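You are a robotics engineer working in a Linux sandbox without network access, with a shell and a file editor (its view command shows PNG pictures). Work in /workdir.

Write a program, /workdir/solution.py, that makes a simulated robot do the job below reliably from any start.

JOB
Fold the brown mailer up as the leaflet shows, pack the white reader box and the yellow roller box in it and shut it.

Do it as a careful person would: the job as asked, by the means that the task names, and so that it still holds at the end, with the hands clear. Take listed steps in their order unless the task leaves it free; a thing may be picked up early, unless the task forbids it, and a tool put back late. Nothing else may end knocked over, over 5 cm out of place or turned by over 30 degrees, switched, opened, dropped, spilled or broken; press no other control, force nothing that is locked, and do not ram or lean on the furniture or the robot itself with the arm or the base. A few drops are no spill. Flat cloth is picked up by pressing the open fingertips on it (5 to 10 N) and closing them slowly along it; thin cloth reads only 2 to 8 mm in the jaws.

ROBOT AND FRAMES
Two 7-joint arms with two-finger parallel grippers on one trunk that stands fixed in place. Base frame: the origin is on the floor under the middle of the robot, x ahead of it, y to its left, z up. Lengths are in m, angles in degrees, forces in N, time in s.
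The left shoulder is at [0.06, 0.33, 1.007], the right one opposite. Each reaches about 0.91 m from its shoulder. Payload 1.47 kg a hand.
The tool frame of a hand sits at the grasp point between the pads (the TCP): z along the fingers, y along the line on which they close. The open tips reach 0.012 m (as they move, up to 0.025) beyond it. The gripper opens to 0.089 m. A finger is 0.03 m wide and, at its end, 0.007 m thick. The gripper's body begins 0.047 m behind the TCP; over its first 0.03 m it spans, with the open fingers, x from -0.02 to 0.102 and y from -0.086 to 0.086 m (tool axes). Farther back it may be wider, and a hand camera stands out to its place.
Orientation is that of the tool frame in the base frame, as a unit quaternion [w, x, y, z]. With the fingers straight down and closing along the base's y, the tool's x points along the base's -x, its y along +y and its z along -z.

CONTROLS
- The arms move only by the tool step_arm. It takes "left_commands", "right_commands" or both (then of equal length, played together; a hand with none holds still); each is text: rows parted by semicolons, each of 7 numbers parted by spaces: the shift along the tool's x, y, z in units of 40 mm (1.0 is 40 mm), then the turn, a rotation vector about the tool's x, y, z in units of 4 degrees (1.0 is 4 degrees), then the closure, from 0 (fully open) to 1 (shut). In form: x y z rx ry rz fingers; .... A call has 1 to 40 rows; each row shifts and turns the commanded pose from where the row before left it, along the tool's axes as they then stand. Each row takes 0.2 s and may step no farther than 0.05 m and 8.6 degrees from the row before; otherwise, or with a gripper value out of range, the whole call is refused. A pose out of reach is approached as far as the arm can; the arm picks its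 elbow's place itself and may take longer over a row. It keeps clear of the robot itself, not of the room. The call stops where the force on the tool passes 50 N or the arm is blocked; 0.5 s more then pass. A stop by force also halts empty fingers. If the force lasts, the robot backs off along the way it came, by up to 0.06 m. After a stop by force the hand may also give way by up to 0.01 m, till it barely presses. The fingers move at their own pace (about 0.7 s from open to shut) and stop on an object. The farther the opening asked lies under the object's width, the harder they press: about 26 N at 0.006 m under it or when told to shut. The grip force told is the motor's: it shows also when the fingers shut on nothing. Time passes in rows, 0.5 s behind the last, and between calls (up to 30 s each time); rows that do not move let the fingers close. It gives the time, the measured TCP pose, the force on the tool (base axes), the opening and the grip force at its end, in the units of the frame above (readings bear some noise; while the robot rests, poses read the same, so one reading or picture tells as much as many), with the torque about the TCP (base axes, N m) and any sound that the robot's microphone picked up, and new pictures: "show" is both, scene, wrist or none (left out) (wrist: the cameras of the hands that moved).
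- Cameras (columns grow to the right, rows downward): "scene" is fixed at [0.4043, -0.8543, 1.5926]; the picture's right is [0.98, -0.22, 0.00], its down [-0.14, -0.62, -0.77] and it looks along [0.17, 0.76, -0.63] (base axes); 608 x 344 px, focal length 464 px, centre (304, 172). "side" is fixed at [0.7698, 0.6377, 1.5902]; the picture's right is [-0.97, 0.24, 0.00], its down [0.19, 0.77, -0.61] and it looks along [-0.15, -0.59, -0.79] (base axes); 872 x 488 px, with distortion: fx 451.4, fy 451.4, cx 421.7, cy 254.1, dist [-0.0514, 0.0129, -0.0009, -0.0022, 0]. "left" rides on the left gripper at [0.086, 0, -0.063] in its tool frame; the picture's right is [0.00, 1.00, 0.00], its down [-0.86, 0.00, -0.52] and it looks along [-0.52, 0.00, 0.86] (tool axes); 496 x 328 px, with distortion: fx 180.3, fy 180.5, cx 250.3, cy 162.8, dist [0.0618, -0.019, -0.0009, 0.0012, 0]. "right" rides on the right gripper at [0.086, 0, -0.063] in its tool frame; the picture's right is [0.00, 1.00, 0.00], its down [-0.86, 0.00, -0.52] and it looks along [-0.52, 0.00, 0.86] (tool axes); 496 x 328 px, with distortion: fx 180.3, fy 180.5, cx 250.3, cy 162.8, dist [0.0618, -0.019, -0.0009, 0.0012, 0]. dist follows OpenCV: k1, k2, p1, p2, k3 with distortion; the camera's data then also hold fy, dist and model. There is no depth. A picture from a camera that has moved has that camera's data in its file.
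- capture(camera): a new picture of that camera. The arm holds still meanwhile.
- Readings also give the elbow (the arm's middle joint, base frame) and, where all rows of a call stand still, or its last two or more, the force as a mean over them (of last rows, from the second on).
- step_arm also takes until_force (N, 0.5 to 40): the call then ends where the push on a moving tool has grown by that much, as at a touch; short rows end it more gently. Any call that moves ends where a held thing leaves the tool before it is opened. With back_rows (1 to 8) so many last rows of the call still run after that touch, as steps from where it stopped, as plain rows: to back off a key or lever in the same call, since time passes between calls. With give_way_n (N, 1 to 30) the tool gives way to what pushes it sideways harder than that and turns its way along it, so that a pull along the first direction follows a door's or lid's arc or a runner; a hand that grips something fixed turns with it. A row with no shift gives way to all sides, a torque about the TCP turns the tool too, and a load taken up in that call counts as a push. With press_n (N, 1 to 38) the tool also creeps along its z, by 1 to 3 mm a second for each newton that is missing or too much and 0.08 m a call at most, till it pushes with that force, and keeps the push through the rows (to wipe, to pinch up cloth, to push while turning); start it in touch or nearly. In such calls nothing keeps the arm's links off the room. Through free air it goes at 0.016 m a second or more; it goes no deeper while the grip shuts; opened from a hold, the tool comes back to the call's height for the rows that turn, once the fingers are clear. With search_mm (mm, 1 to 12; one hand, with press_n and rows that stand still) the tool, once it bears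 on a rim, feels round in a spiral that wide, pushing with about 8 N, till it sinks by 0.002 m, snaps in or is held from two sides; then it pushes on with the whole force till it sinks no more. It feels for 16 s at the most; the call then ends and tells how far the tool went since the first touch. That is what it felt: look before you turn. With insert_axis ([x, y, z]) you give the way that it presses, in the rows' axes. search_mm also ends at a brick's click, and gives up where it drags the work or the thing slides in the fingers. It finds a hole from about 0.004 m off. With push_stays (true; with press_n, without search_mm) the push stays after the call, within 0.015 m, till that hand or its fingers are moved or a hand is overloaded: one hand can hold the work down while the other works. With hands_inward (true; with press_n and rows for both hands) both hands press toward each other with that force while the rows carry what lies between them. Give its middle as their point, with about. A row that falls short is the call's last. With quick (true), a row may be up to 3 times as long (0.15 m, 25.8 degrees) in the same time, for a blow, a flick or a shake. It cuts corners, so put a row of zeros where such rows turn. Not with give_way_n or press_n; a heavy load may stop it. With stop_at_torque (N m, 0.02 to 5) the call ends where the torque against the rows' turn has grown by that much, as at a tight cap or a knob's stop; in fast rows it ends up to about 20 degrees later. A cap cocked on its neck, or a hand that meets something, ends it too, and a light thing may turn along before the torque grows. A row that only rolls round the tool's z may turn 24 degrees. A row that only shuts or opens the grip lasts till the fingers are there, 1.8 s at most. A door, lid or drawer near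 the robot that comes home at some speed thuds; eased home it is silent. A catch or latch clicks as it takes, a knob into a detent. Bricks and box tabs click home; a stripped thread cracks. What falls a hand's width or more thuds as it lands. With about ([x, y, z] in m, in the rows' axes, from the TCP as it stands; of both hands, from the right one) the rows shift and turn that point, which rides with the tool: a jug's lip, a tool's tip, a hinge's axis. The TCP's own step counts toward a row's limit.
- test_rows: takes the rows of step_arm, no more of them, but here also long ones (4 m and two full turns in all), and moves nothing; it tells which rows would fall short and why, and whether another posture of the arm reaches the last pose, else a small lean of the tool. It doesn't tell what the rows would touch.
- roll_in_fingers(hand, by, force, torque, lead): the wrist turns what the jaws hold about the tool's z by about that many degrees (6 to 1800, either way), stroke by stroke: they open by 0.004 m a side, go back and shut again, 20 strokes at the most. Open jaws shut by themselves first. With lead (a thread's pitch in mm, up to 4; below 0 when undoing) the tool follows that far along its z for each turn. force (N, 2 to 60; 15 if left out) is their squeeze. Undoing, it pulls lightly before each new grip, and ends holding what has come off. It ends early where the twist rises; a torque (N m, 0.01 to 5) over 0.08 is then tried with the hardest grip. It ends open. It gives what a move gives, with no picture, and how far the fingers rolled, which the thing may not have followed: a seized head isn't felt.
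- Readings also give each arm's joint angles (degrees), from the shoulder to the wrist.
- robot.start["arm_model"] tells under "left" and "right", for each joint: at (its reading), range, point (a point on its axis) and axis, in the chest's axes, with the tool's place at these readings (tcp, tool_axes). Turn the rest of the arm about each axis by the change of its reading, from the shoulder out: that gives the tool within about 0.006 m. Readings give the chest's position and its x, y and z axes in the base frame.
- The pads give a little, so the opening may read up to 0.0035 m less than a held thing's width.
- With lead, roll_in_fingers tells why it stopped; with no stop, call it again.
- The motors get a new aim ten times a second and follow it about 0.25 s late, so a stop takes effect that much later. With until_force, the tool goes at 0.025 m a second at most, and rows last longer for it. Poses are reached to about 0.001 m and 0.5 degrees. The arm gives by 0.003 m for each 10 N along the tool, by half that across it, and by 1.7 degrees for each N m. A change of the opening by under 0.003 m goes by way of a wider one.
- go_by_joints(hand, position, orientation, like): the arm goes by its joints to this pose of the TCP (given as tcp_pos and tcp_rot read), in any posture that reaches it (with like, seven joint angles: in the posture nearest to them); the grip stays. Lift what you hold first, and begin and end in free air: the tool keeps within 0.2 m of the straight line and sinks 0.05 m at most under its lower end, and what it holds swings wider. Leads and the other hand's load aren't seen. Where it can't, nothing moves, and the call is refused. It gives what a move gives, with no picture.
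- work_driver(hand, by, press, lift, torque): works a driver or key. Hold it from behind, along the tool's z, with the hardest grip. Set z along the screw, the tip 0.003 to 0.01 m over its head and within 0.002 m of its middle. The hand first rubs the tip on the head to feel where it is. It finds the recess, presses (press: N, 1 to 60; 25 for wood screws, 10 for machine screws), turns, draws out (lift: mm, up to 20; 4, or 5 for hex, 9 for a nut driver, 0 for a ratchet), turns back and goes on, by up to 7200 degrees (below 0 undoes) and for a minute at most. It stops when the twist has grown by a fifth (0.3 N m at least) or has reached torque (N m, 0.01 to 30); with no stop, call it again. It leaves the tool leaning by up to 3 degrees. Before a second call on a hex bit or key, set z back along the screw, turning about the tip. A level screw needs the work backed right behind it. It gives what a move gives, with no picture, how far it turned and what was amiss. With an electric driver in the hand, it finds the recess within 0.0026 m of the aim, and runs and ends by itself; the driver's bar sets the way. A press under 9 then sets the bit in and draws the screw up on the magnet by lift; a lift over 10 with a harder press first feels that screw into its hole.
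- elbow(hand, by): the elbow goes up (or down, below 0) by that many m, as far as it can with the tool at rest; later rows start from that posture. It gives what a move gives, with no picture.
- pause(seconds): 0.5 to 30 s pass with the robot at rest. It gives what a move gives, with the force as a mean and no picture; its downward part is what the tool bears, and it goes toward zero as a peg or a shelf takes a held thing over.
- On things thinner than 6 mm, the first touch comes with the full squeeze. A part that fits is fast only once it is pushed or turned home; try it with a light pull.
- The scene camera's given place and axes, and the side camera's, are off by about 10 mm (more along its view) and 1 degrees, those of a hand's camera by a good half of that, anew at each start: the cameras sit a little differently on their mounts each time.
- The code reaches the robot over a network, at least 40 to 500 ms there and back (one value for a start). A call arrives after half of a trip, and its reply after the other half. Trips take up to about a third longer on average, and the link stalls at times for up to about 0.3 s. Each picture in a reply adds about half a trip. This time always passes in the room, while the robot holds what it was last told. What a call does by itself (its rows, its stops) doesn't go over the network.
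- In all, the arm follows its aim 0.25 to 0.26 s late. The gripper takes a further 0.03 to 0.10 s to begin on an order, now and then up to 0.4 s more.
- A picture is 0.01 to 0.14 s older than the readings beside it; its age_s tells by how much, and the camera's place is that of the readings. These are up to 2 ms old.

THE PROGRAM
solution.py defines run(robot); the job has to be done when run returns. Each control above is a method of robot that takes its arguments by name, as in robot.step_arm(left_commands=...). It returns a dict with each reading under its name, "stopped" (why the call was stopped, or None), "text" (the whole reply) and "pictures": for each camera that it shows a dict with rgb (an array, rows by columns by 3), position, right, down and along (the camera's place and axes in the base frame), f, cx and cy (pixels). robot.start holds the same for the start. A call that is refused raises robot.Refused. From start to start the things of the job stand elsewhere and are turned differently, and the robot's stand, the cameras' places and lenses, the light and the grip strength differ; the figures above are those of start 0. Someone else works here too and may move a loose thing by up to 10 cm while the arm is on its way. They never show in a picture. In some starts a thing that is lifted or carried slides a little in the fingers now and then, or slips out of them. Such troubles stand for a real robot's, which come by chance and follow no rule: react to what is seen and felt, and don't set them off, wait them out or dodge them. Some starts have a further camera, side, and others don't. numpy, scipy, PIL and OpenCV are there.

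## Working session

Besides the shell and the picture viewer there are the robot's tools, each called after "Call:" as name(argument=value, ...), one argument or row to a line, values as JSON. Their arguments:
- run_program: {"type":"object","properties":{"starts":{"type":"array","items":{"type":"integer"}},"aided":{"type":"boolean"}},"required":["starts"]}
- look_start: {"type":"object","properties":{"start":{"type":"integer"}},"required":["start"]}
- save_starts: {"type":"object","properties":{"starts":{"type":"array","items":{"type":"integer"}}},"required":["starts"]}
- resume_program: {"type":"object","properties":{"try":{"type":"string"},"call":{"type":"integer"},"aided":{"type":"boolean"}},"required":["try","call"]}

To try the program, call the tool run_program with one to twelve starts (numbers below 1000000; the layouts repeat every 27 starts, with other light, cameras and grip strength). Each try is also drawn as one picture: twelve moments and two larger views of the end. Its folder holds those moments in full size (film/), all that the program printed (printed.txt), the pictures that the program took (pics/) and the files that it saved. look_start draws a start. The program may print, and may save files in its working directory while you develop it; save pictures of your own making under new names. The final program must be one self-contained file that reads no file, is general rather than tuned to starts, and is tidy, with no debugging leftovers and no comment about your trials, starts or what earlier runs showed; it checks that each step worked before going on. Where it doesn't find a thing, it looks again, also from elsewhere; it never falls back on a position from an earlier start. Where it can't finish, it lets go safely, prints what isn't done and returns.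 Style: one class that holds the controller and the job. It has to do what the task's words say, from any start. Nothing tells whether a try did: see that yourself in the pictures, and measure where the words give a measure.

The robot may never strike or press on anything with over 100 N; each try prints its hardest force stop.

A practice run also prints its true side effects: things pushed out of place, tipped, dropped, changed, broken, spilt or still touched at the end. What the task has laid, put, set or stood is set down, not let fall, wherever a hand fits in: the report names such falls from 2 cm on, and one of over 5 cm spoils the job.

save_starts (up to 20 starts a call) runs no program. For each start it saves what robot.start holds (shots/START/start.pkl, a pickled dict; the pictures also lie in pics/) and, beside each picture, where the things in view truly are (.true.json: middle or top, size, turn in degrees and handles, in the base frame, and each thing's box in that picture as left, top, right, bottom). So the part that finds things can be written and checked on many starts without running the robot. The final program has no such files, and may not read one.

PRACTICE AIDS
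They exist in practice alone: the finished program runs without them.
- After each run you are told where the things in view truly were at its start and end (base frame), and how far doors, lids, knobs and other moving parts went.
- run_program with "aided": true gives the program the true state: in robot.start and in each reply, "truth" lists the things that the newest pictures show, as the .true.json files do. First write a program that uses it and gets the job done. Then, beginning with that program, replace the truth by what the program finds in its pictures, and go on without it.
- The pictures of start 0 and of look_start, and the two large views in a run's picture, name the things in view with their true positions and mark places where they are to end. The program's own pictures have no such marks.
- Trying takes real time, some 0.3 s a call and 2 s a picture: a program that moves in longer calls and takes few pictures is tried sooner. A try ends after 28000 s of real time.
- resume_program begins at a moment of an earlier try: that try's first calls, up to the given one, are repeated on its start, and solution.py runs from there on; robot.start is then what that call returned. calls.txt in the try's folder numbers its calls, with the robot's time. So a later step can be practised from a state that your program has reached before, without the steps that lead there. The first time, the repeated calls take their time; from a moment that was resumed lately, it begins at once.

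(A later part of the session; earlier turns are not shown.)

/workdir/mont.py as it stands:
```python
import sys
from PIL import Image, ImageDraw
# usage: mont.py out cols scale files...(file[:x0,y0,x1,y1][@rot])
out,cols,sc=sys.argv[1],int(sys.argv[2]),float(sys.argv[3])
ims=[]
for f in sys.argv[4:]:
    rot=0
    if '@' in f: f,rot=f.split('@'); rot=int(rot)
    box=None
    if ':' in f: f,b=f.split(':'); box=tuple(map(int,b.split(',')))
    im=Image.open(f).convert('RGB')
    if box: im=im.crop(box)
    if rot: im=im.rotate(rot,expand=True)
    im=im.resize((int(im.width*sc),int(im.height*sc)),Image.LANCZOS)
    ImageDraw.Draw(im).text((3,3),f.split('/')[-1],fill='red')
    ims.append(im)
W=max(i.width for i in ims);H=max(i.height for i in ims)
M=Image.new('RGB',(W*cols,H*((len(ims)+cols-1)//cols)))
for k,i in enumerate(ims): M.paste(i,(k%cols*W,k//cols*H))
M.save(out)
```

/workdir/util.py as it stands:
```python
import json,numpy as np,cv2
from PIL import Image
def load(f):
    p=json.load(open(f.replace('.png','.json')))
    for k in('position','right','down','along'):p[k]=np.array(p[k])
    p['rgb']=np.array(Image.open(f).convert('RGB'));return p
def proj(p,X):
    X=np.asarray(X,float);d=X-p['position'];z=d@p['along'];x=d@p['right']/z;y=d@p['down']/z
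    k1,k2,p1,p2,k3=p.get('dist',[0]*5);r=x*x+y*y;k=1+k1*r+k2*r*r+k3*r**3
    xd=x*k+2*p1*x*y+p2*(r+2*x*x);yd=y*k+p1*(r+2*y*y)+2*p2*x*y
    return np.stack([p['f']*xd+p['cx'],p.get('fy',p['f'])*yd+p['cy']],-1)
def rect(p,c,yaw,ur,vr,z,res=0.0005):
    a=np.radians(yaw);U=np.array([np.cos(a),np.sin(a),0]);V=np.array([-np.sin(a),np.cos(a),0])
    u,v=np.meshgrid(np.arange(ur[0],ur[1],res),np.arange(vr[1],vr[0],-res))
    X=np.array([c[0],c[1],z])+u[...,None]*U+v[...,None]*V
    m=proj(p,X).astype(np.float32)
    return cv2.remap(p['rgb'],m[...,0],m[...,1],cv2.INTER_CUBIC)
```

View /workdir/v/a.png

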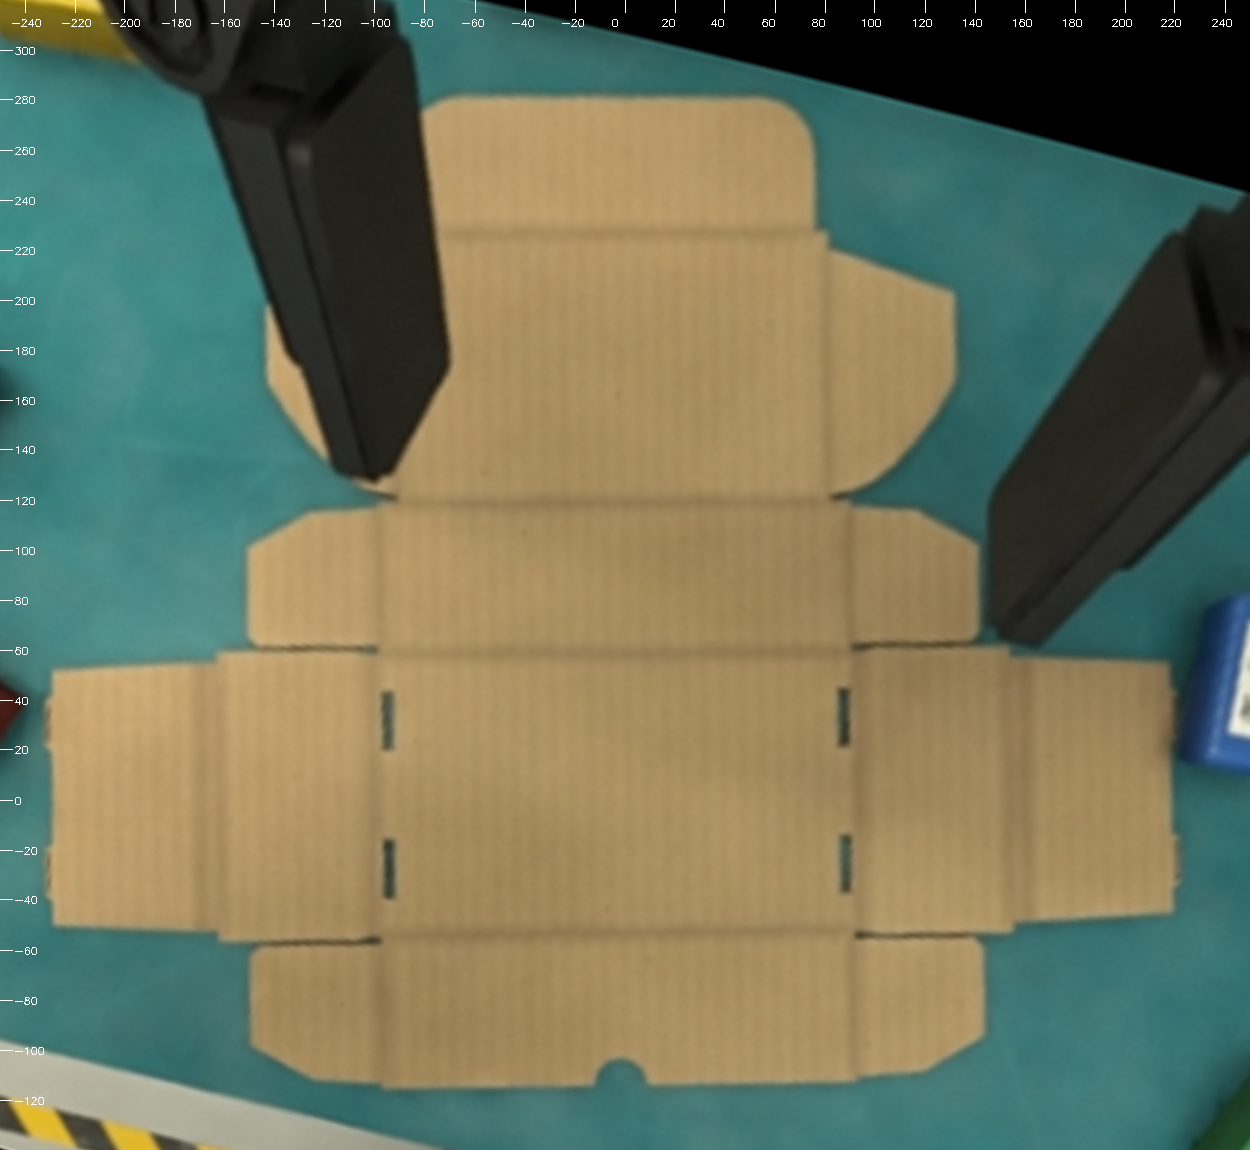

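```bash
cd /workdir
python3 -c "import matplotlib" ; python3 -c "import mujoco"; python3 -c "import numba"; which gcc; python3 -c "import cv2,scipy,numpy;print(cv2.__version__,scipy.__version__,numpy.__version__)"
cat > dev.py <<'E'
import numpy as np, os, sys, time
from scipy.spatial.transform import Rotation as Rot
np.set_printoptions(suppress=True,precision=1,linewidth=200)
DOWN=np.diag([-1.,1,-1])
def Rz(a): return Rot.from_euler('z',a,degrees=True).as_matrix()
def Ry(a): return Rot.from_euler('y',a,degrees=True).as_matrix()
def Rx(a): return Rot.from_euler('x',a,degrees=True).as_matrix()
def tipz(g):
    w=0.0889*(1-g)/2
    y=w-0.0090
    return np.sqrt(0.055**2-y*y)-0.04204+0.012
def ori(cam,lean=0,to=0):
    """fingers down, camera side towards azimuth cam (mailer frame), hand leaning towards azimuth 'to'"""
    return Rz(to)@Ry(lean)@Rz(-to)@Rz(cam-180)@DOWN
class C:
    def __init__(s,robot):
        s.r=robot; s.last=robot.start; s.g={h:(1. if s.last[h+'_opening']<0.003 else 1-s.last[h+'_opening']/0.0889) for h in('left','right')}
        s.cmd={h:s.pose(h) for h in s.g}; s.T={}; s.upd(s.last)
    def upd(s,rep):
        t=rep.get('truth')
        if t is None: return []
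        if isinstance(t,dict): t=t['things']
        for x in t: s.T[x['name']]=x
        return t
    def frame(s,c=None,yaw=None):
        m=s.T.get('brown mailer')
        if c is None: c=m['centre'];yaw=m['yaw']
        s.O=np.array([c[0],c[1],0.74]); s.M=Rz(yaw)
    def see(s,*cams,tag=''):
        out={}
        for c in cams:
            for x in s.upd(s.r.capture(camera=c)):
                if 'now' in x: out[x['name'][13:]]=x['now']
                if x['name']=='brown mailer': out['M']=(x['centre'],x['yaw'],x['tilt'])
        print('SEE',tag,{k:v for k,v in out.items() if k=='M' or abs(v)>0.5})
    def pose(s,h):
        q=s.last[h+'_tcp_rot']
        return np.array(s.last[h+'_tcp_pos']),Rot.from_quat([q[1],q[2],q[3],q[0]]).as_matrix()
    def tip(s,h,off=(0,0,0)):
        p,R=s.pose(h); g=1-s.last[h+'_opening']/0.0889
        return s.M.T@(p+R@(np.array(off)/1000+[0,0,tipz(g)])-s.O)*1000
    def W(s,p,R,g,off=(0,0,0)):
        """waypoint: point (tip centre + off, mm, tool axes) at p (mm, mailer frame)"""
        Rw=s.M@R
        return (s.O+s.M@np.array(p,float)/1000-Rw@(np.array(off)/1000+[0,0,tipz(g)]),Rw,g)
    def play(s,left=None,right=None,step=0.03,ang=8,tag='',**kw):
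        paths={h:w for h,w in(('left',left),('right',right)) if w}
        n=max(len(w) for w in paths.values())
        rows={h:[] for h in paths}; cur={h:(*s.cmd[h],s.g[h]) for h in paths}
        for i in range(n):
            tg={h:w[min(i,len(w)-1)] for h,w in paths.items()}
            rv={h:Rot.from_matrix(cur[h][1].T@tg[h][1]).as_rotvec() for h in paths}
            k=int(max(max(1,np.ceil(np.linalg.norm(tg[h][0]-cur[h][0])/step-1e-6),np.ceil(np.degrees(np.linalg.norm(rv[h]))/ang-1e-6)) for h in paths))
            for h in paths:
                Rc=cur[h][1]
                for j in range(k):
                    d=Rc.T@(tg[h][0]-cur[h][0])/k/0.04
                    rows[h].append(' '.join('%.5f'%x for x in [*d,*(np.degrees(rv[h])/k/4),tg[h][2]]))
                    Rc=Rc@Rot.from_rotvec(rv[h]/k).as_matrix()
                cur[h]=tg[h]
        N=len(next(iter(rows.values())))
        for a in range(0,N,40):
            s.last=s.r.step_arm(**{h+'_commands':';'.join(r[a:a+40]) for h,r in rows.items()},**kw)
            if s.last['stopped']: break
        for h in paths:
            s.g[h]=cur[h][2]; p,R=s.pose(h)
            e=np.linalg.norm(p-cur[h][0])*1000; ea=np.degrees(Rot.from_matrix(R.T@cur[h][1]).magnitude())
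            s.cmd[h]=cur[h][:2] if not s.last['stopped'] and e<6 and ea<3 and 'press_n' not in kw and s.track else (p,R)
            print(tag,h[0],'tip',s.tip(h),'err',s.M.T@(p-cur[h][0])*1000,'%.1f'%ea,'F',s.M.T@s.last[h+'_force'],'op %.1f'%(s.last[h+'_opening']*1000),'t',s.last['clock'],(s.last['stopped'] or '')[:60])
        for l in s.last['text'].split('\n'):
            if 'reach' in l or 'sound' in l or 'heard' in l: print('   !!',l[:200])
    track=True
    def joints(s,h,w,like):
        q=Rot.from_matrix(w[1]).as_quat()
        s.last=s.r.go_by_joints(hand=h,position=[float(x) for x in w[0]],orientation=[float(q[3]),*map(float,q[:3])],like=like)
        s.cmd[h]=s.pose(h); print('joints',h,s.last[h+'_joint angles'],s.tip(h),s.last['clock'])
E
cat > solution.py <<'E'
import sys; sys.path.insert(0,'/workdir')
from dev import *
def run(robot):
    c=C(robot); c.frame([.553,.097],-75.3); W=c.W
    RL=ori(180,25,150); RR=ori(-90+180)
    c.joints('left',W([-60,20,150],RL,1),[-20,20,0,80,0,60,-90])
    RR=ori(0)
    c.joints('right',W([50,-130,150],RR,1),[40,20,0,80,0,60,40])
    c.play(left=[W([-60,20,20],RL,1)],right=[W([50,-135,20],RR,1)])
    c.see('side','right')
    c.play(left=[W([-60,20,-5],RL,1)],until_force=8)
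    print(c.last['text'])
    c.play(left=[(*c.cmd['left'],1)]*3,press_n=20,push_stays=True)
    print(c.last['text'])
    c.play(right=[W([50,-135,-5],RR,1)],until_force=2,step=.002)
    z=c.tip('right')[2]
    c.play(right=[W([50,-135,z+0.8],RR,1)]*2)
    c.play(right=[W([50,-115,z+0.8],RR,1)],until_force=3,step=.002)
    print(c.last['text'])
    c.see('side','right')
    v=c.tip('right')[1]
    for a in (3,6,10,15,20,30):
        c.play(right=[W([50,v+0.5+60*(1-np.cos(np.radians(a))),z+.8+60*np.sin(np.radians(a))],RR,1)])
        print(c.last.get('truth') and len(c.last['truth']))
        c.see('right',tag=a)
E
```

```text
4.12.0 1.16.1 2.3.5Traceback (most recent call last):
  File "<string>", line 1, in <module>
    import matplotlib
ModuleNotFoundError: No module named 'matplotlib'
Traceback (most recent call last):
  File "<string>", line 1, in <module>
    import numba
ModuleNotFoundError: No module named 'numba'
which: no gcc in (/usr/local/sbin:/usr/local/bin:/usr/sbin:/usr/bin:/sbin:/bin)
```

Call:
run_program(
  starts=[0],
  aided=true,
)

```text
start 0: the program ran to its end; ended at 25 s after 24 calls; force stops 0; side effects: spares is still touched; picture: runs/004_start0/film.png
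truly, at the start (base frame, m): brown mailer middle [0.553, 0.097, 0.742], turned -75.0 degrees; white reader box middle [0.653, -0.307, 0.749], turned 39.0 degrees; brown mailer inside top [0.557, 0.098, 0.743], turned -75.0 degrees; yellow roller box middle [0.806, 0.377, 0.749], turned -85.0 degrees; brown mailer left inner wall middle [0.503, 0.287, 0.742], turned to -0.0 degrees (shut 90.0, open 0.0); brown mailer left wall top middle [0.511, 0.255, 0.742], turned to -0.0 degrees (shut 90.0, open 0.0); brown mailer left outer wall middle [0.52, 0.222, 0.742], turned to 0.0 degrees (shut 90.0, open 0.0); brown mailer left front ear middle [0.439, 0.192, 0.742], turned to -0.0 degrees (shut 90.0, open 0.0); red keypad box middle [0.518, 0.384, 0.749], turned -108.0 degrees; brown mailer left back ear middle [0.605, 0.235, 0.742], turned to -0.0 degrees (shut 90.0, open 0.0); brown mailer front wall middle [0.469, 0.075, 0.742], turned to -0.0 degrees (shut 90.0, open 0.0); spare printer module middle [0.634, 0.415, 0.756], turned -105.0 degrees; brown mailer left lid wing middle [0.692, 0.247, 0.742], turned to -0.0 degrees (shut 90.0, open 0.0); brown mailer back wall middle [0.637, 0.12, 0.742], turned to 0.0 degrees (shut 90.0, open 0.0); brown mailer lid middle [0.72, 0.141, 0.742], turned to -0.0 degrees (shut 90.0, open 0.0); brown mailer right front ear middle [0.5, -0.04, 0.742], turned to -0.0 degrees (shut 90.0, open 0.0)
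truly, at the end (base frame, m): brown mailer middle [0.553, 0.097, 0.741], turned -75.0 degrees; white reader box middle [0.653, -0.307, 0.749], turned 39.0 degrees; brown mailer inside top [0.557, 0.098, 0.743], turned -75.0 degrees; yellow roller box middle [0.806, 0.377, 0.749], turned -85.0 degrees; brown mailer left outer wall middle [0.52, 0.222, 0.742], turned to 0.0 degrees (shut 90.0, open 0.0); brown mailer front wall middle [0.469, 0.075, 0.742], turned to 0.0 degrees (shut 90.0, open 0.0); brown mailer left back ear middle [0.605, 0.235, 0.742], turned to 0.0 degrees (shut 90.0, open 0.0); brown mailer right front ear middle [0.5, -0.041, 0.742], turned to -0.0 degrees (shut 90.0, open 0.0); brown mailer back wall middle [0.637, 0.119, 0.741], turned to 0.0 degrees (shut 90.0, open 0.0); brown mailer left wall top middle [0.511, 0.255, 0.742], turned to -0.0 degrees (shut 90.0, open 0.0); brown mailer left front ear middle [0.439, 0.191, 0.742], turned to 0.0 degrees (shut 90.0, open 0.0); brown mailer left inner wall middle [0.503, 0.287, 0.742], turned to -0.0 degrees (shut 90.0, open 0.0); brown mailer right outer wall middle [0.586, -0.028, 0.742], turned to 0.0 degrees (shut 90.0, open 0.0); brown mailer left lid wing middle [0.692, 0.247, 0.741], turned to 0.0 degrees (shut 90.0, open 0.0); brown mailer lid middle [0.72, 0.141, 0.742], turned to -0.0 degrees (shut 90.0, open 0.0); brown mailer right wall top middle [0.594, -0.06, 0.742], turned to -0.0 degrees (shut 90.0, open 0.0)
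truly, parts that move: brown mailer left inner wall turns from 90 (shut) to 0 (open) degrees: -0 at the start, -0 to -0 on the way, -0 at the end; brown mailer left wall top turns from 90 (shut) to 0 (open) degrees: -0 at the start, -0 to -0 on the way, -0 at the end; brown mailer left outer wall turns from 90 (shut) to 0 (open) degrees: 0 at the start, 0 to 0 on the way, 0 at the end; brown mailer left front ear turns from 90 (shut) to 0 (open) degrees: -0 at the start, -0 to -0 on the way, 0 at the end; brown mailer left back ear turns from 90 (shut) to 0 (open) degrees: -0 at the start, -0 to -0 on the way, 0 at the end; brown mailer front wall turns from 90 (shut) to 0 (open) degrees: -0 at the start, -0 to -0 on the way, 0 at the end; brown mailer left lid wing turns from 90 (shut) to 0 (open) degrees: -0 at the start, -0 to -0 on the way, 0 at the end; brown mailer back wall turns from 90 (shut) to 0 (open) degrees: 0 at the start, 0 to 0 on the way, 0 at the end
oint angles: [85.0, 32.0, -44.9, 117.7, 33.0, 43.7, 94.8]
right_elbow: [0.1098, -0.1473, 1.2348]
left joints allow a turn about the tool's z of: [100.0, -280.0]
chest position: [-0.0003, 0.0, 1.0071]
chest axes: [[1.0, 0.0, 0.0004], [0.0, 1.0, 0.0], [-0.0004, 0.0, 1.0]]
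 r tip [  51.3 -135.6    0.1] err [ 1.3 -0.5  5.1] 0.4 F [-0.1 -0.5  0. ] op 0.0 t 15.0 stopped in row 13 (right hand): the force on the tool change
 r tip [  49.6 -135.     1.6] err [-0.4  0.1  0.7] 0.3 F [ 0.1  0.6 -0.3] op 0.0 t 16.0 
 r tip [  50.  -122.2    2.6] err [ 0.  -7.2  1.7] 0.2 F [-0.7  1.2  2.5] op 0.0 t 18.1 stopped in row 7 (right hand): the force on the tool changed
clock: 18.1
left_tcp_pos: [0.5609, 0.1699, 0.7702]
left_tcp_rot: [0.081, 0.598, 0.773, -0.197]
left_force: [-1.5, 6.9, 17.6]
left_still pressing with: 20
left_moment: [0.24, 0.14, -0.04]
left_opening: 0.0
left_grip_force: 20.3
left_joint angles: [16.1, 60.7, -22.4, 67.6, -132.3, -68.6, -95.8]
left_elbow: [0.3349, 0.2734, 1.1093]
right_tcp_pos: [0.4475, 0.0176, 0.7668]
right_tcp_rot: [-0.001, 0.793, -0.61, -0.001]
right_force: [1.0, 1.0, 2.5]
right_moment: [0.0, -0.02, 0.0]
right_opening: 0.0
right_grip_force: 21.3
right_joint angles: [81.5, 35.7, -42.0, 114.9, 35.3, 42.7, 93.1]
right_elbow: [0.1265, -0.1331, 1.2215]
right joints allow a turn about the tool's z of: [100.0, -330.0]
chest position: [-0.0003, 0.0, 1.0071]
chest axes: [[1.0, 0.0, 0.0004], [0.0, 1.0, 0.0], [-0.0004, 0.0, 1.0]]
stopped in row 7 (right hand): the force on the tool changed by as much as was asked; the commanded pose now lies on the row's line, as far along as the tool got
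SEE  {'M': ([0.553, 0.097, 0.741], -75.0, 0)}
 r tip [  50.2 -122.3    2.7] err [ 0.2 -0.7 -1.3] 0.3 F [-0.2 -0.6  1.9] op 0.0 t 19.3 
16
SEE 3 {'M': ([0.553, 0.097, 0.741], -75.0, 0)}
 r tip [  50.  -122.7    5.1] err [ 0.1 -1.4 -2.1] 0.4 F [-0.7 -0.3 -0.1] op 0.0 t 20.3 
16
SEE 6 {'M': ([0.553, 0.097, 0.741], -75.0, 0)}
 r tip [  49.6 -122.2   10.2] err [-0.4 -1.4 -1.1] 0.3 F [0.4 0.2 0.2] op 0.0 t 21.4 
16
SEE 10 {'M': ([0.553, 0.097, 0.741], -75.0, 0)}
 r tip [  50.  -121.8   14.7] err [ 0.  -2.1 -1.7] 0.3 F [ 0.1 -0.2 -0.3] op 0.0 t 22.4 
16
SEE 15 {'M': ([0.553, 0.097, 0.741], -75.0, 0)}
 r tip [  49.5 -119.2   20.2] err [-0.4 -1.1 -1.2] 0.3 F [-1.   0.1  0.3] op 0.0 t 23.6 
16
SEE 20 {'M': ([0.553, 0.097, 0.741], -75.0, 0)}
 r tip [  50.6 -115.2   29.4] err [ 0.6 -1.6 -1.5] 0.3 F [ 0.7 -0.3  0.3] op 0.0 t 24.7 
16
SEE 30 {'M': ([0.553, 0.097, 0.741], -75.0, 0)}
```

```bash
cd /workdir/runs/004_start0; grep -E "tip|joints (left|right)|stopped" printed.txt | cut -c1-220 | head -12; ls pics/*.png; cd /workdir; python3 mont.py v/a.png 2 1.4 runs/004_start0/pics/*_side.png:250,120,760,460 2>/dev/null || true; P=runs/004_start0/pics; python3 mont.py v/a.png 2 1.4 $(ls $P/*_side.png | tail -1):250,120,750,450 $(ls $P/*_right.png | tail -1)
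```

```text
joints left [17.7, 51.0, -26.1, 60.6, -135.7, -82.9, -86.3] [-64.5  22.7 161.3] 3.9
joints right [94.9, 19.6, -57.6, 111.5, 19.2, 59.0, 103.9] [  49.4 -130.3  162. ] 7.2
 l tip [-59.9  20.4  20. ] err [0.2 0.4 0.1] 0.3 F [-0.6  0.7  0.5] op 0.0 t 8.8 
 r tip [  51.5 -135.    20.2] err [1.5 0.1 0.2] 0.4 F [ 0.7 -0.1 -0.1] op 0.0 t 8.8 
 l tip [-60.2  20.9   9. ] err [-0.1  0.9 14.1] 0.3 F [-0.2 -1.1  1.8] op 0.0 t 10.6 stopped in row 1 (left hand): the force on the tool changed 
stopped in row 1 (left hand): the force on the tool changed by as much as was asked; the commanded pose now lies on the row's line, as far along as the tool got
 l tip [-59.9  21.1   8.2] err [ 0.3  0.1 -0.8] 0.4 F [-7.6 -0.8 18.9] op 0.0 t 11.8 
 r tip [  51.3 -135.6    0.1] err [ 1.3 -0.5  5.1] 0.4 F [-0.1 -0.5  0. ] op 0.0 t 15.0 stopped in row 13 (right hand): the force on the tool change
 r tip [  49.6 -135.     1.6] err [-0.4  0.1  0.7] 0.3 F [ 0.1  0.6 -0.3] op 0.0 t 16.0 
 r tip [  50.  -122.2    2.6] err [ 0.  -7.2  1.7] 0.2 F [-0.7  1.2  2.5] op 0.0 t 18.1 stopped in row 7 (right hand): the force on the tool changed
stopped in row 7 (right hand): the force on the tool changed by as much as was asked; the commanded pose now lies on the row's line, as far along as the tool got
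 r tip [  50.2 -122.3    2.7] err [ 0.2 -0.7 -1.3] 0.3 F [-0.2 -0.6  1.9] op 0.0 t 19.3 
pics/000_left.png
pics/000_right.png
pics/000_scene.png
pics/000_side.png
pics/005_side.png
pics/006_right.png
pics/013_side.png
pics/014_right.png
pics/016_right.png
pics/019_right.png
pics/021_right.png
pics/023_right.png
pics/025_right.png
pics/027_right.png
```

View /workdir/v/a.png

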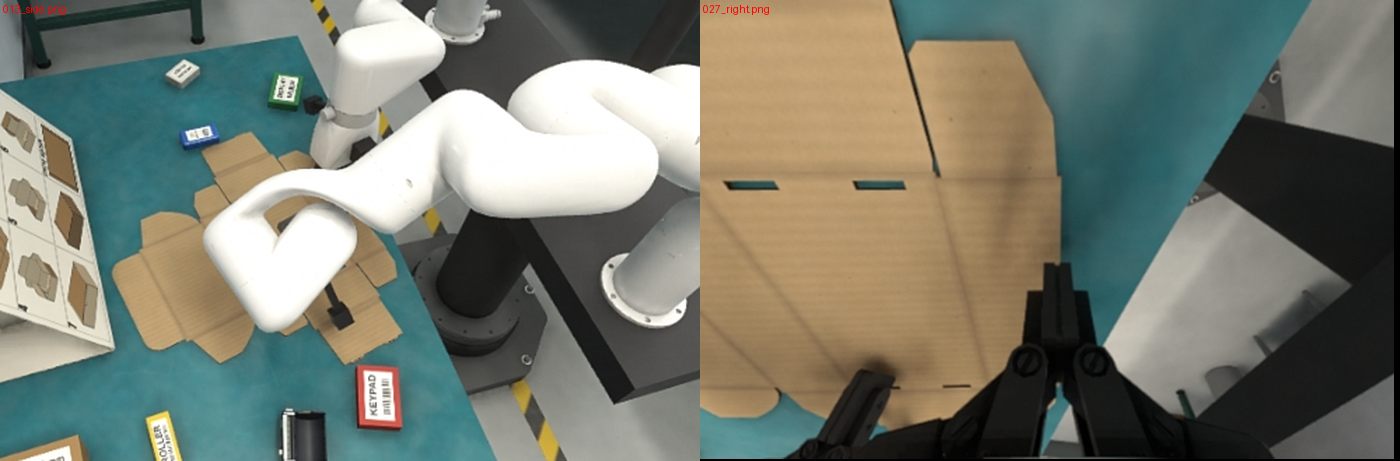

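```bash
cd /workdir; cat > kin.py <<'E'
import numpy as np
from scipy.spatial.transform import Rotation as Rot
def axrot(a,t):
    K=np.array([[0,-a[2],a[1]],[a[2],0,-a[0]],[-a[1],a[0],0]])
    return np.eye(3)+np.sin(t)*K+(1-np.cos(t))*K@K
class Arm:
    def __init__(s,m,chest):
        s.at=np.radians(m['at']); s.rng=np.radians(m['range']); s.P=np.array(m['point'])+chest
        s.A=np.array(m['axis']); s.A/=np.linalg.norm(s.A,axis=1)[:,None]
        s.tcp=np.array(m['tcp'])+chest; s.R=Rot.from_matrix(np.array(m['tool_axes']).T).as_matrix()
    def fk(s,q):
        R=np.eye(3);t=np.zeros(3);P=[];A=[]
        for i in range(7):
            P.append(R@s.P[i]+t);A.append(R@s.A[i])
            Ri=axrot(s.A[i],q[i]-s.at[i]); t=t+R@(s.P[i]-Ri@s.P[i]); R=R@Ri
        return R@s.tcp+t,R@s.R,np.array(P),np.array(A)
    def ik(s,p,R,q,pref=None,it=60):
        q=np.array(q,float)
        for k in range(it):
            p0,R0,P,A=s.fk(q)
            e=np.r_[p-p0,0.2*Rot.from_matrix(R@R0.T).as_rotvec()]
            J=np.vstack([np.cross(A,p0-P).T,0.2*A.T])
            Ji=J.T@np.linalg.inv(J@J.T+1e-4*np.eye(6))
            dq=Ji@e
            if pref is not None and k<it-12:
                g=np.zeros(7); g[2]=pref-q[2]; dq+=0.5*(np.eye(7)-Ji@J)@g
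            m=np.abs(dq).max()
            q=np.clip(q+dq*min(1,0.4/max(m,1e-9)),s.rng[:,0],s.rng[:,1])
            if m<1e-4: break
        return q,np.linalg.norm(e)
    def natural(s,p,R,pref=0):
        sg=np.sign(s.A[0][2]); d=p-s.P[0]; a=np.arctan2(d[1],d[0]); best=None
        for j7 in (0,-2,2):
            q,e=s.ik(p,R,[sg*a,0.5,0,1.4,0,0.9,j7],pref)
            c=e*1000+abs(q[4])*.2+abs(q[6])*.05
            if best is None or c<best[0]: best=(c,q,e)
        return best[1],best[2]
E
python3 - <<'E'
import re
s=open('/workdir/dev.py').read()
s=s.replace("class C:","from kin import Arm\nclass C:")
s=s.replace("s.T={}; s.upd(s.last)","s.T={}; s.upd(s.last)\n        import pickle; st=robot.start if 'arm_model' in robot.start else pickle.load(open('/workdir/shots/0/start.pkl','rb'))\n        s.arm={h:Arm(st['arm_model'][h],np.array(st['chest position'])) for h in s.g}")
s=s.replace("def joints(s,h,w,like):","def joints(s,h,w,like=None):\n        if like is None:\n            q,e=s.arm[h].natural(w[0],w[1]); like=[float(x) for x in np.degrees(q)]; print('like',np.degrees(q),e)")
open('/workdir/dev.py','w').write(s)
E
cat > solution.py <<'E'
import sys; sys.path.insert(0,'/workdir')
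from dev import *
def run(robot):
    c=C(robot); c.frame([.553,.097],-75.3); W=c.W
    c.frame([.52,-.36],-90)
    c.joints('right',W([0,0,150],ori(90),1))
    c.play(right=[W([0,0,40],ori(90),1)]*2)
    res=[]
    for to,leans in ((0,(0,4,10,20,30,40,50)),(90,(10,20)),(270,(10,20,30,45))):
      for l in leans:
        R=ori(90,l,to); s=np.sin(np.radians(l))*(7 if to==0 else 16)
        c.play(right=[W([0,0,s+8],R,1)]*2)
        c.play(right=[W([0,0,-3],R,1)],until_force=3,step=.001)
        z0=c.tip('right')[2]
        c.play(right=[(*c.cmd['right'],1)]*8,press_n=4)
        p,Rm=c.pose('right'); Rm=c.M.T@Rm
        res.append((to,l,np.degrees(np.arccos(-Rm[2,2])),z0,c.tip('right')[2],*c.last['right_force']))
        c.play(right=[W([0,0,s+14],R,1)])
    print(np.array(res))
E
```

```text
(no output)
```

Call:
run_program(
  starts=[25],
)

```text
start 25: the program ran to its end; ended at 100 s after 54 calls; force stops 0; side effects: none; picture: runs/005_start25/film.png
truly, at the start (base frame, m): brown mailer middle [0.459, 0.057, 0.741], turned -91.0 degrees; white reader box middle [0.629, -0.264, 0.749], turned 149.0 degrees; brown mailer inside top [0.463, 0.057, 0.743], turned -91.0 degrees; yellow roller box middle [0.692, 0.27, 0.749], turned 108.0 degrees; brown mailer left inner wall middle [0.461, 0.253, 0.741], turned to 0.0 degrees (shut 90.0, open 0.0); brown mailer left wall top middle [0.461, 0.22, 0.741], turned to 0.0 degrees (shut 90.0, open 0.0); brown mailer left outer wall middle [0.461, 0.186, 0.741], turned to -0.0 degrees (shut 90.0, open 0.0); brown mailer left front ear middle [0.375, 0.178, 0.741], turned to -0.0 degrees (shut 90.0, open 0.0); red keypad box middle [0.508, 0.344, 0.749], turned -99.0 degrees; brown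 mailer left back ear middle [0.546, 0.176, 0.741], turned to 0.0 degrees (shut 90.0, open 0.0); spare printer module middle [0.607, 0.294, 0.756], turned -68.0 degrees; brown mailer front wall middle [0.373, 0.058, 0.741], turned to 0.0 degrees (shut 90.0, open 0.0); brown mailer right inner wall middle [0.458, -0.139, 0.741], turned to 0.0 degrees (shut 90.0, open 0.0); brown mailer right wall top middle [0.458, -0.106, 0.741], turned to 0.0 degrees (shut 90.0, open 0.0); brown mailer left lid wing middle [0.633, 0.165, 0.741], turned to 0.0 degrees (shut 90.0, open 0.0); brown mailer back wall middle [0.547, 0.056, 0.741], turned to -0.0 degrees (shut 90.0, open 0.0)
truly, at the end (base frame, m): brown mailer middle [0.459, 0.057, 0.741], turned -91.0 degrees; white reader box middle [0.629, -0.264, 0.749], turned 149.0 degrees; brown mailer inside top [0.463, 0.057, 0.743], turned -91.0 degrees; yellow roller box middle [0.692, 0.27, 0.749], turned 108.0 degrees; green display box middle [0.509, -0.303, 0.749], turned -99.0 degrees; blue battery middle [0.618, -0.196, 0.749], turned -84.0 degrees; brown mailer right inner wall middle [0.458, -0.139, 0.741], turned to 0.0 degrees (shut 90.0, open 0.0); brown mailer right wall top middle [0.458, -0.106, 0.741], turned to 0.0 degrees (shut 90.0, open 0.0); brown mailer left inner wall middle [0.461, 0.253, 0.741], turned to 0.0 degrees (shut 90.0, open 0.0); brown mailer left wall top middle [0.461, 0.22, 0.741], turned to 0.0 degrees (shut 90.0, open 0.0); brown mailer left outer wall middle [0.461, 0.186, 0.741], turned to -0.0 degrees (shut 90.0, open 0.0); brown mailer left front ear middle [0.375, 0.178, 0.741], turned to -0.0 degrees (shut 90.0, open 0.0); red keypad box middle [0.508, 0.344, 0.749], turned -99.0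 degrees; brown mailer right outer wall middle [0.458, -0.072, 0.741], turned to -0.0 degrees (shut 90.0, open 0.0); brown mailer left back ear middle [0.546, 0.176, 0.741], turned to 0.0 degrees (shut 90.0, open 0.0); brown mailer right back ear middle [0.544, -0.064, 0.741], turned to 0.0 degrees (shut 90.0, open 0.0)
truly, parts that move: brown mailer left inner wall turns from 90 (shut) to 0 (open) degrees: 0 at the start, 0 to 0 on the way, 0 at the end; brown mailer left wall top turns from 90 (shut) to 0 (open) degrees: 0 at the start, 0 to 0 on the way, 0 at the end; brown mailer left outer wall turns from 90 (shut) to 0 (open) degrees: -0 at the start, -0 to -0 on the way, -0 at the end; brown mailer left front ear turns from 90 (shut) to 0 (open) degrees: -0 at the start, -0 to -0 on the way, -0 at the end; brown mailer left back ear turns from 90 (shut) to 0 (open) degrees: 0 at the start, 0 to 0 on the way, 0 at the end; brown mailer front wall turns from 90 (shut) to 0 (open) degrees: 0 at the start, 0 to 0 on the way, 0 at the end; brown mailer right inner wall turns from 90 (shut) to 0 (open) degrees: 0 at the start, 0 to 0 on the way, 0 at the end; brown mailer right wall top turns from 90 (shut) to 0 (open) degrees: 0 at the start, 0 to 0 on the way, 0 at the end
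r [ 0.2 -0.6 14.7] 0.4 F [-0.5  0.3 -0.4] op 0.0 t 66.2 stopped in row 3 (right hand): the force on the tool changed
 r tip [ 0.2 -0.5 11.5] err [-0.1  0.1 -0.2] 0.2 F [ 0.4 -0.5  4. ] op 0.0 t 68.6 
 r tip [-0.4 -1.  17.7] err [-0.4 -0.9 -1.8] 0.4 F [ 0.1  0.4 -0.1] op 0.0 t 69.6 
 r tip [-0.7  1.  10.4] err [-0.6  1.1 -0.3] 0.3 F [-0.3  0.8  3.6] op 0.0 t 71.5 
 r tip [-0.8  0.2 10.3] err [-0.7  0.2 13.3] 0.2 F [0.9 0.1 0.6] op 0.0 t 73.1 stopped in row 4 (right hand): the force on the tool changed
 r tip [-0.6 -0.  10.1] err [ 0.1 -0.1 -0.2] 0.4 F [0.2 0.5 3.6] op 0.0 t 75.5 
 r tip [ 0.8 -1.  13.9] err [ 0.7 -1.  -2.8] 0.4 F [ 0.4 -0.3  0.3] op 0.0 t 76.6 
 r tip [ 0.3 -0.7 11. ] err [ 0.1 -0.7 -2.4] 0.5 F [ 0.5 -0.8  0.4] op 0.0 t 78.0 
 r tip [ 0.2 -0.6  5.2] err [-0.  -0.6  8.2] 0.5 F [ 0.8 -0.3 -0.3] op 0.0 t 80.5 stopped in row 8 (right hand): the force on the tool changed
 r tip [ 0.3 -0.1  5.2] err [0.2 0.5 0. ] 0.2 F [-0.7 -2.   3.1] op 0.0 t 82.9 
 r tip [-0.2  0.2 17.5] err [-0.1  0.2 -1.9] 0.3 F [-0.7 -0.8 -0.4] op 0.0 t 84.0 
 r tip [-0.3  0.  14.5] err [-0.2  0.  -1.5] 0.2 F [ 0.2 -0.1  0. ] op 0.0 t 85.4 
 r tip [0.3 0.8 7.7] err [ 0.4  0.8 10.7] 0.2 F [-0.7  0.4  0.6] op 0.0 t 88.1 stopped in row 9 (right hand): the force on the tool changed
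 r tip [0.2 0.9 7.8] err [-0.1  0.   0. ] 0.1 F [ 0.4 -0.8  1.9] op 0.0 t 90.6 
 r tip [ 0.1  0.1 20.4] err [ 0.1  0.2 -1.6] 0.3 F [ 0.3 -0.8 -0.1] op 0.0 t 91.6 
 r tip [-0.7  0.3 18.1] err [-0.7  0.3 -1.1] 0.3 F [-0.4  0.4 -0.1] op 0.0 t 93.1 
 r tip [-0.   0.6 10.6] err [ 0.   0.6 13.7] 0.3 F [ 0.7 -0.1 -0.1] op 0.0 t 95.8 stopped in row 10 (right hand): the force on the tool change
 r tip [-0.1  0.9 10.5] err [-0.1  0.3 -0.1] 0.0 F [ 0.6 -2.2  2.8] op 0.0 t 98.3 
 r tip [ 0.   0.9 23.3] err [ 0.   0.8 -2. ] 0.2 F [ 0.5 -0.2  0.3] op 0.0 t 99.3 
[[  0.    0.    0.3  10.5  10.4   1.1  -0.1   3.5]
 [  0.    4.    4.    9.2   9.1  -0.2  -1.3   4.2]
 [  0.   10.   10.1   7.6   7.6   1.2  -0.9   1.5]
 [  0.   20.   20.    1.6   1.5  -1.5   1.2   2.2]
 [  0.   30.   29.8   2.4   2.3  -2.5   0.1   5.2]
 [  0.   40.   40.1   3.3   3.3  -1.1  -0.5   4.8]
 [  0.   50.   49.7   5.    4.9  -1.1  -2.7   5.7]
 [ 90.   10.    9.8  10.3  10.1   0.3  -0.2   4.2]
 [ 90.   20.   19.9  11.7  11.5  -0.5  -0.4   4. ]
 [270.   10.    9.6  10.3  10.1   0.5  -0.2   3.6]
 [270.   20.   19.9   5.2   5.2  -2.    0.7   3.1]
 [270.   30.   30.1   7.7   7.8  -0.8  -0.4   1.9]
 [270.   45.   44.8  10.6  10.5  -2.2  -0.6   2.8]]
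```

```bash
cd /workdir; python3 - <<'E'
from util import *
import pickle
# table edges from the rectified side view
for s in (25,0):
    p=load(f'shots/{s}/pics/000_left.png')
    im=rect(p,[0,0],0,(0.1,0.9),(-0.5,0.6),.74,0.001).astype(int)
    teal=(im[...,1]-im[...,0]>35)
    print(s,[0.1+np.argmax(teal[r])*.001 for r in (300,400,500,700,800)])
E
sed -i 's/^            print(tag,h\[0\]/            if s.verbose: print(tag,h[0]/; s/^    track=True/    track=True; verbose=True/' dev.py
cat > solution.py <<'E'
import sys; sys.path.insert(0,'/workdir')
from dev import *
def run(robot):
    c=C(robot); W=c.W; c.verbose=False
    c.frame([.36,-.18],-90)
    c.joints('right',W([0,-80,150],ori(0),1))
    res=[]
    for cam,ax in ((0,[0,1,0]),(-90,[-1,0,0])):
      R=ori(cam); v=-80
      ax=list(map(float,np.round(R.T@[0,1,0])))
      c.play(right=[W([0,-80,50],R,1)])
      for h in ((1.5,3,5,8,12,16,20,25,30,36,42,50,58) if cam==0 else (2,5,10,30,50)):
        c.play(right=[W([0,v,-h],R,1)]*2)
        c.play(right=[W([0,10,-h],R,1)],until_force=3,step=.002)
        c.play(right=[(*c.cmd['right'],1)]*6,press_n=4,insert_axis=ax)
        t=c.tip('right'); res.append((cam,*t,*(c.M.T@c.last['right_force']))); v=t[1]-12
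        c.play(right=[W([0,v,-h],R,1)])
      c.play(right=[W([0,-80,50],R,1)])
    print(np.array(res))
E
```

```text
25 [np.float64(0.375), np.float64(0.345), np.float64(0.748), np.float64(0.111), np.float64(0.14600000000000002)]
0 [np.float64(0.399), np.float64(0.1), np.float64(0.10200000000000001), np.float64(0.157), np.float64(0.188)]
```

```bash
cd /workdir; python3 - <<'E'
from util import *
for s in range(27):
    out=[]
    for c in ('left','right'):
        p=load(f'shots/{s}/pics/000_{c}.png')
        y=p['position'][1]
        if y<-0.35: continue
        im=rect(p,[0,0],0,(0.2,0.5),(y-0.05,y+0.05),.74,0.001).astype(int)
        sat=(im.max(2)-im.min(2))/(im.max(2)+1)
        out.append(round(0.2+np.argmax(np.median(sat,0)>0.33)*.001,3))
    print(s,list(map(float,out)),end='; ')
E
```

```text
0 [0.4]; 1 [0.376]; 2 [0.394]; 3 [0.346, 0.406]; 4 [0.351]; 5 [0.304]; 6 [0.304]; 7 [0.377, 0.352]; 8 [0.271]; 9 [0.498, 0.346]; 10 [0.344, 0.344]; 11 [0.384]; 12 [0.342, 0.272]; 13 [0.298]; 14 [0.347, 0.339]; 15 [0.289, 0.385]; 16 [0.347, 0.343]; 17 [0.397]; 18 [0.347]; 19 [0.403]; 20 [0.284]; 21 [0.296, 0.298]; 22 [0.297, 0.302]; 23 [0.304, 0.286]; 24 [0.346, 0.299]; 25 [0.345, 0.353]; 26 [0.437]; 
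```

Call:
run_program(
  starts=[25],
)

```text
start 25: the program ran to its end; ended at 141 s after 78 calls; force stops 4, the hardest at 76 N; side effects: none; picture: runs/006_start25/film.png
truly, at the start (base frame, m): brown mailer middle [0.459, 0.057, 0.741], turned -91.0 degrees; white reader box middle [0.629, -0.264, 0.749], turned 149.0 degrees; brown mailer inside top [0.463, 0.057, 0.743], turned -91.0 degrees; yellow roller box middle [0.692, 0.27, 0.749], turned 108.0 degrees; brown mailer left inner wall middle [0.461, 0.253, 0.741], turned to 0.0 degrees (shut 90.0, open 0.0); brown mailer left wall top middle [0.461, 0.22, 0.741], turned to 0.0 degrees (shut 90.0, open 0.0); brown mailer left outer wall middle [0.461, 0.186, 0.741], turned to -0.0 degrees (shut 90.0, open 0.0); brown mailer left front ear middle [0.375, 0.178, 0.741], turned to -0.0 degrees (shut 90.0, open 0.0); red keypad box middle [0.508, 0.344, 0.749], turned -99.0 degrees; brown mailer left back ear middle [0.546, 0.176, 0.741], turned to 0.0 degrees (shut 90.0, open 0.0); spare printer module middle [0.607, 0.294, 0.756], turned -68.0 degrees; brown mailer front wall middle [0.373, 0.058, 0.741], turned to 0.0 degrees (shut 90.0, open 0.0); brown mailer right inner wall middle [0.458, -0.139, 0.741], turned to 0.0 degrees (shut 90.0, open 0.0); brown mailer right wall top middle [0.458, -0.106, 0.741], turned to 0.0 degrees (shut 90.0, open 0.0); brown mailer left lid wing middle [0.633, 0.165, 0.741], turned to 0.0 degrees (shut 90.0, open 0.0); brown mailer back wall middle [0.547, 0.056, 0.741], turned to -0.0 degrees (shut 90.0, open 0.0)
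truly, at the end (base frame, m): brown mailer middle [0.459, 0.057, 0.741], turned -91.0 degrees; white reader box middle [0.629, -0.264, 0.749], turned 149.0 degrees; brown mailer inside top [0.463, 0.057, 0.743], turned -91.0 degrees; yellow roller box middle [0.692, 0.27, 0.749], turned 108.0 degrees; brown mailer right front ear middle [0.373, -0.062, 0.741], turned to -0.0 degrees (shut 90.0, open 0.0); brown mailer right inner wall middle [0.458, -0.139, 0.741], turned to 0.0 degrees (shut 90.0, open 0.0); brown mailer right wall top middle [0.458, -0.106, 0.741], turned to 0.0 degrees (shut 90.0, open 0.0); brown mailer right outer wall middle [0.458, -0.072, 0.741], turned to -0.0 degrees (shut 90.0, open 0.0); brown mailer front wall middle [0.373, 0.058, 0.741], turned to 0.0 degrees (shut 90.0, open 0.0); green display box middle [0.508, -0.306, 0.749], turned -100.0 degrees; brown mailer left inner wall middle [0.461, 0.253, 0.741], turned to 0.0 degrees (shut 90.0, open 0.0); brown mailer left wall top middle [0.461, 0.22, 0.741], turned to 0.0 degrees (shut 90.0, open 0.0); brown mailer left outer wall middle [0.461, 0.186, 0.741], turned to -0.0 degrees (shut 90.0, open 0.0); brown mailer left front ear middle [0.375, 0.178, 0.741], turned to -0.0 degrees (shut 90.0, open 0.0); red keypad box middle [0.508, 0.344, 0.749], turned -99.0 degrees; brown mailer right back ear middle [0.544, -0.064, 0.741], turned to 0.0 degrees (shut 90.0, open 0.0)
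truly, parts that move: brown mailer left inner wall turns from 90 (shut) to 0 (open) degrees: 0 at the start, 0 to 0 on the way, 0 at the end; brown mailer left wall top turns from 90 (shut) to 0 (open) degrees: 0 at the start, 0 to 0 on the way, 0 at the end; brown mailer left outer wall turns from 90 (shut) to 0 (open) degrees: -0 at the start, -0 to -0 on the way, -0 at the end; brown mailer left front ear turns from 90 (shut) to 0 (open) degrees: -0 at the start, -0 to -0 on the way, -0 at the end; brown mailer left back ear turns from 90 (shut) to 0 (open) degrees: 0 at the start, 0 to 0 on the way, 0 at the end; brown mailer front wall turns from 90 (shut) to 0 (open) degrees: 0 at the start, 0 to 0 on the way, 0 at the end; brown mailer right inner wall turns from 90 (shut) to 0 (open) degrees: 0 at the start, 0 to 0 on the way, 0 at the end; brown mailer right wall top turns from 90 (shut) to 0 (open) degrees: 0 at the start, 0 to 0 on the way, 0 at the end
like [ 34.3 -39.2  -0.  159.5  -0.   59.6 124.3] 1.4647518026002242e-07
joints right [31.9, -39.3, 2.3, 159.6, 1.7, 59.7, 122.9] [  0.4 -80.5 161.6] 6.0
   !! right hand out of reach, approached as far as the arm can: row 1 (row 1: the arm would meet the robot's body; short by 0.009 m and 0.0 degrees)
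[[  0.   -1.2 -21.1  -1.6   0.2  -4.8   2.2]
 [  0.    0.8 -21.3  -2.4  -1.1  -4.4   0.8]
 [  0.   -0.3 -21.4  -4.9  -0.   -2.9   0. ]
 [  0.   -0.2 -21.9  -7.   -1.2  -3.2   4.1]
 [  0.    0.2 -28.  -12.9  -0.7  -4.5   1.6]
 [  0.    0.4 -28.  -15.5  -0.5  -5.2   2.5]
 [  0.    0.3 -28.  -20.5  -1.2  -4.9   2.4]
 [  0.   -0.4 -28.  -25.3   0.9  -3.5   0.5]
 [  0.   -0.4 -27.8 -30.   -0.5  -5.5   2.6]
 [  0.    0.4 -28.2 -35.7  -0.   -4.9   1.5]
 [  0.   -0.3 -29.2 -41.4   1.4  -3.3   4.5]
 [  0.   -0.6 -38.9 -50.7  -1.2  -4.8   0.7]
 [  0.    0.1 -48.7 -56.9   0.5  -4.1   5.5]
 [-90.   -0.5   8.7   0.2  -0.   -4.2   5.2]
 [-90.   -0.4  12.    0.2   0.6  -0.1   1.4]
 [-90.   -0.9  14.8  -0.   -0.3  -0.5  -0.4]
 [-90.   -0.6  24.6   0.7  -0.4  -1.5  -0.3]
 [-90.   -0.8  35.3   0.5  -0.5  -0.1   0.2]]
```

```bash
cd /workdir
cat > solution.py <<'E'
import sys; sys.path.insert(0,'/workdir')
from dev import *
def run(robot):
    c=C(robot); c.frame([.553,.097],-75.3); W=c.W
    RL=ori(135,25,180)
    c.joints('left',W([-70,20,150],RL,1))
    RR=ori(0)
    c.joints('right',W([50,-130,150],RR,1))
    c.play(left=[W([-70,20,20],RL,1)],right=[W([50,-135,10],RR,1)])
    c.play(left=[W([-70,20,-5],RL,1)],until_force=8)
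    c.play(left=[(*c.cmd['left'],1)]*3,press_n=20,push_stays=True)
    c.play(right=[W([50,-132,-5],RR,1)],until_force=2,step=.002)
    z=c.tip('right')[2]
    c.play(right=[W([50,-132,z-0.5],RR,1)]*2)
    c.play(right=[W([50,-115,z-0.5],RR,1)],until_force=5,step=.002)
    v=c.tip('right')[1]
    c.play(right=[W([50,v+1,z],RR,1)]*2)
    for a in (3,6,10,15,20,30):
        c.play(right=[W([50,v+1+60*(1-np.cos(np.radians(a))),z+60*np.sin(np.radians(a))],RR,1)])
        c.see('right',tag=a)
E
```

```text
(no output)
```

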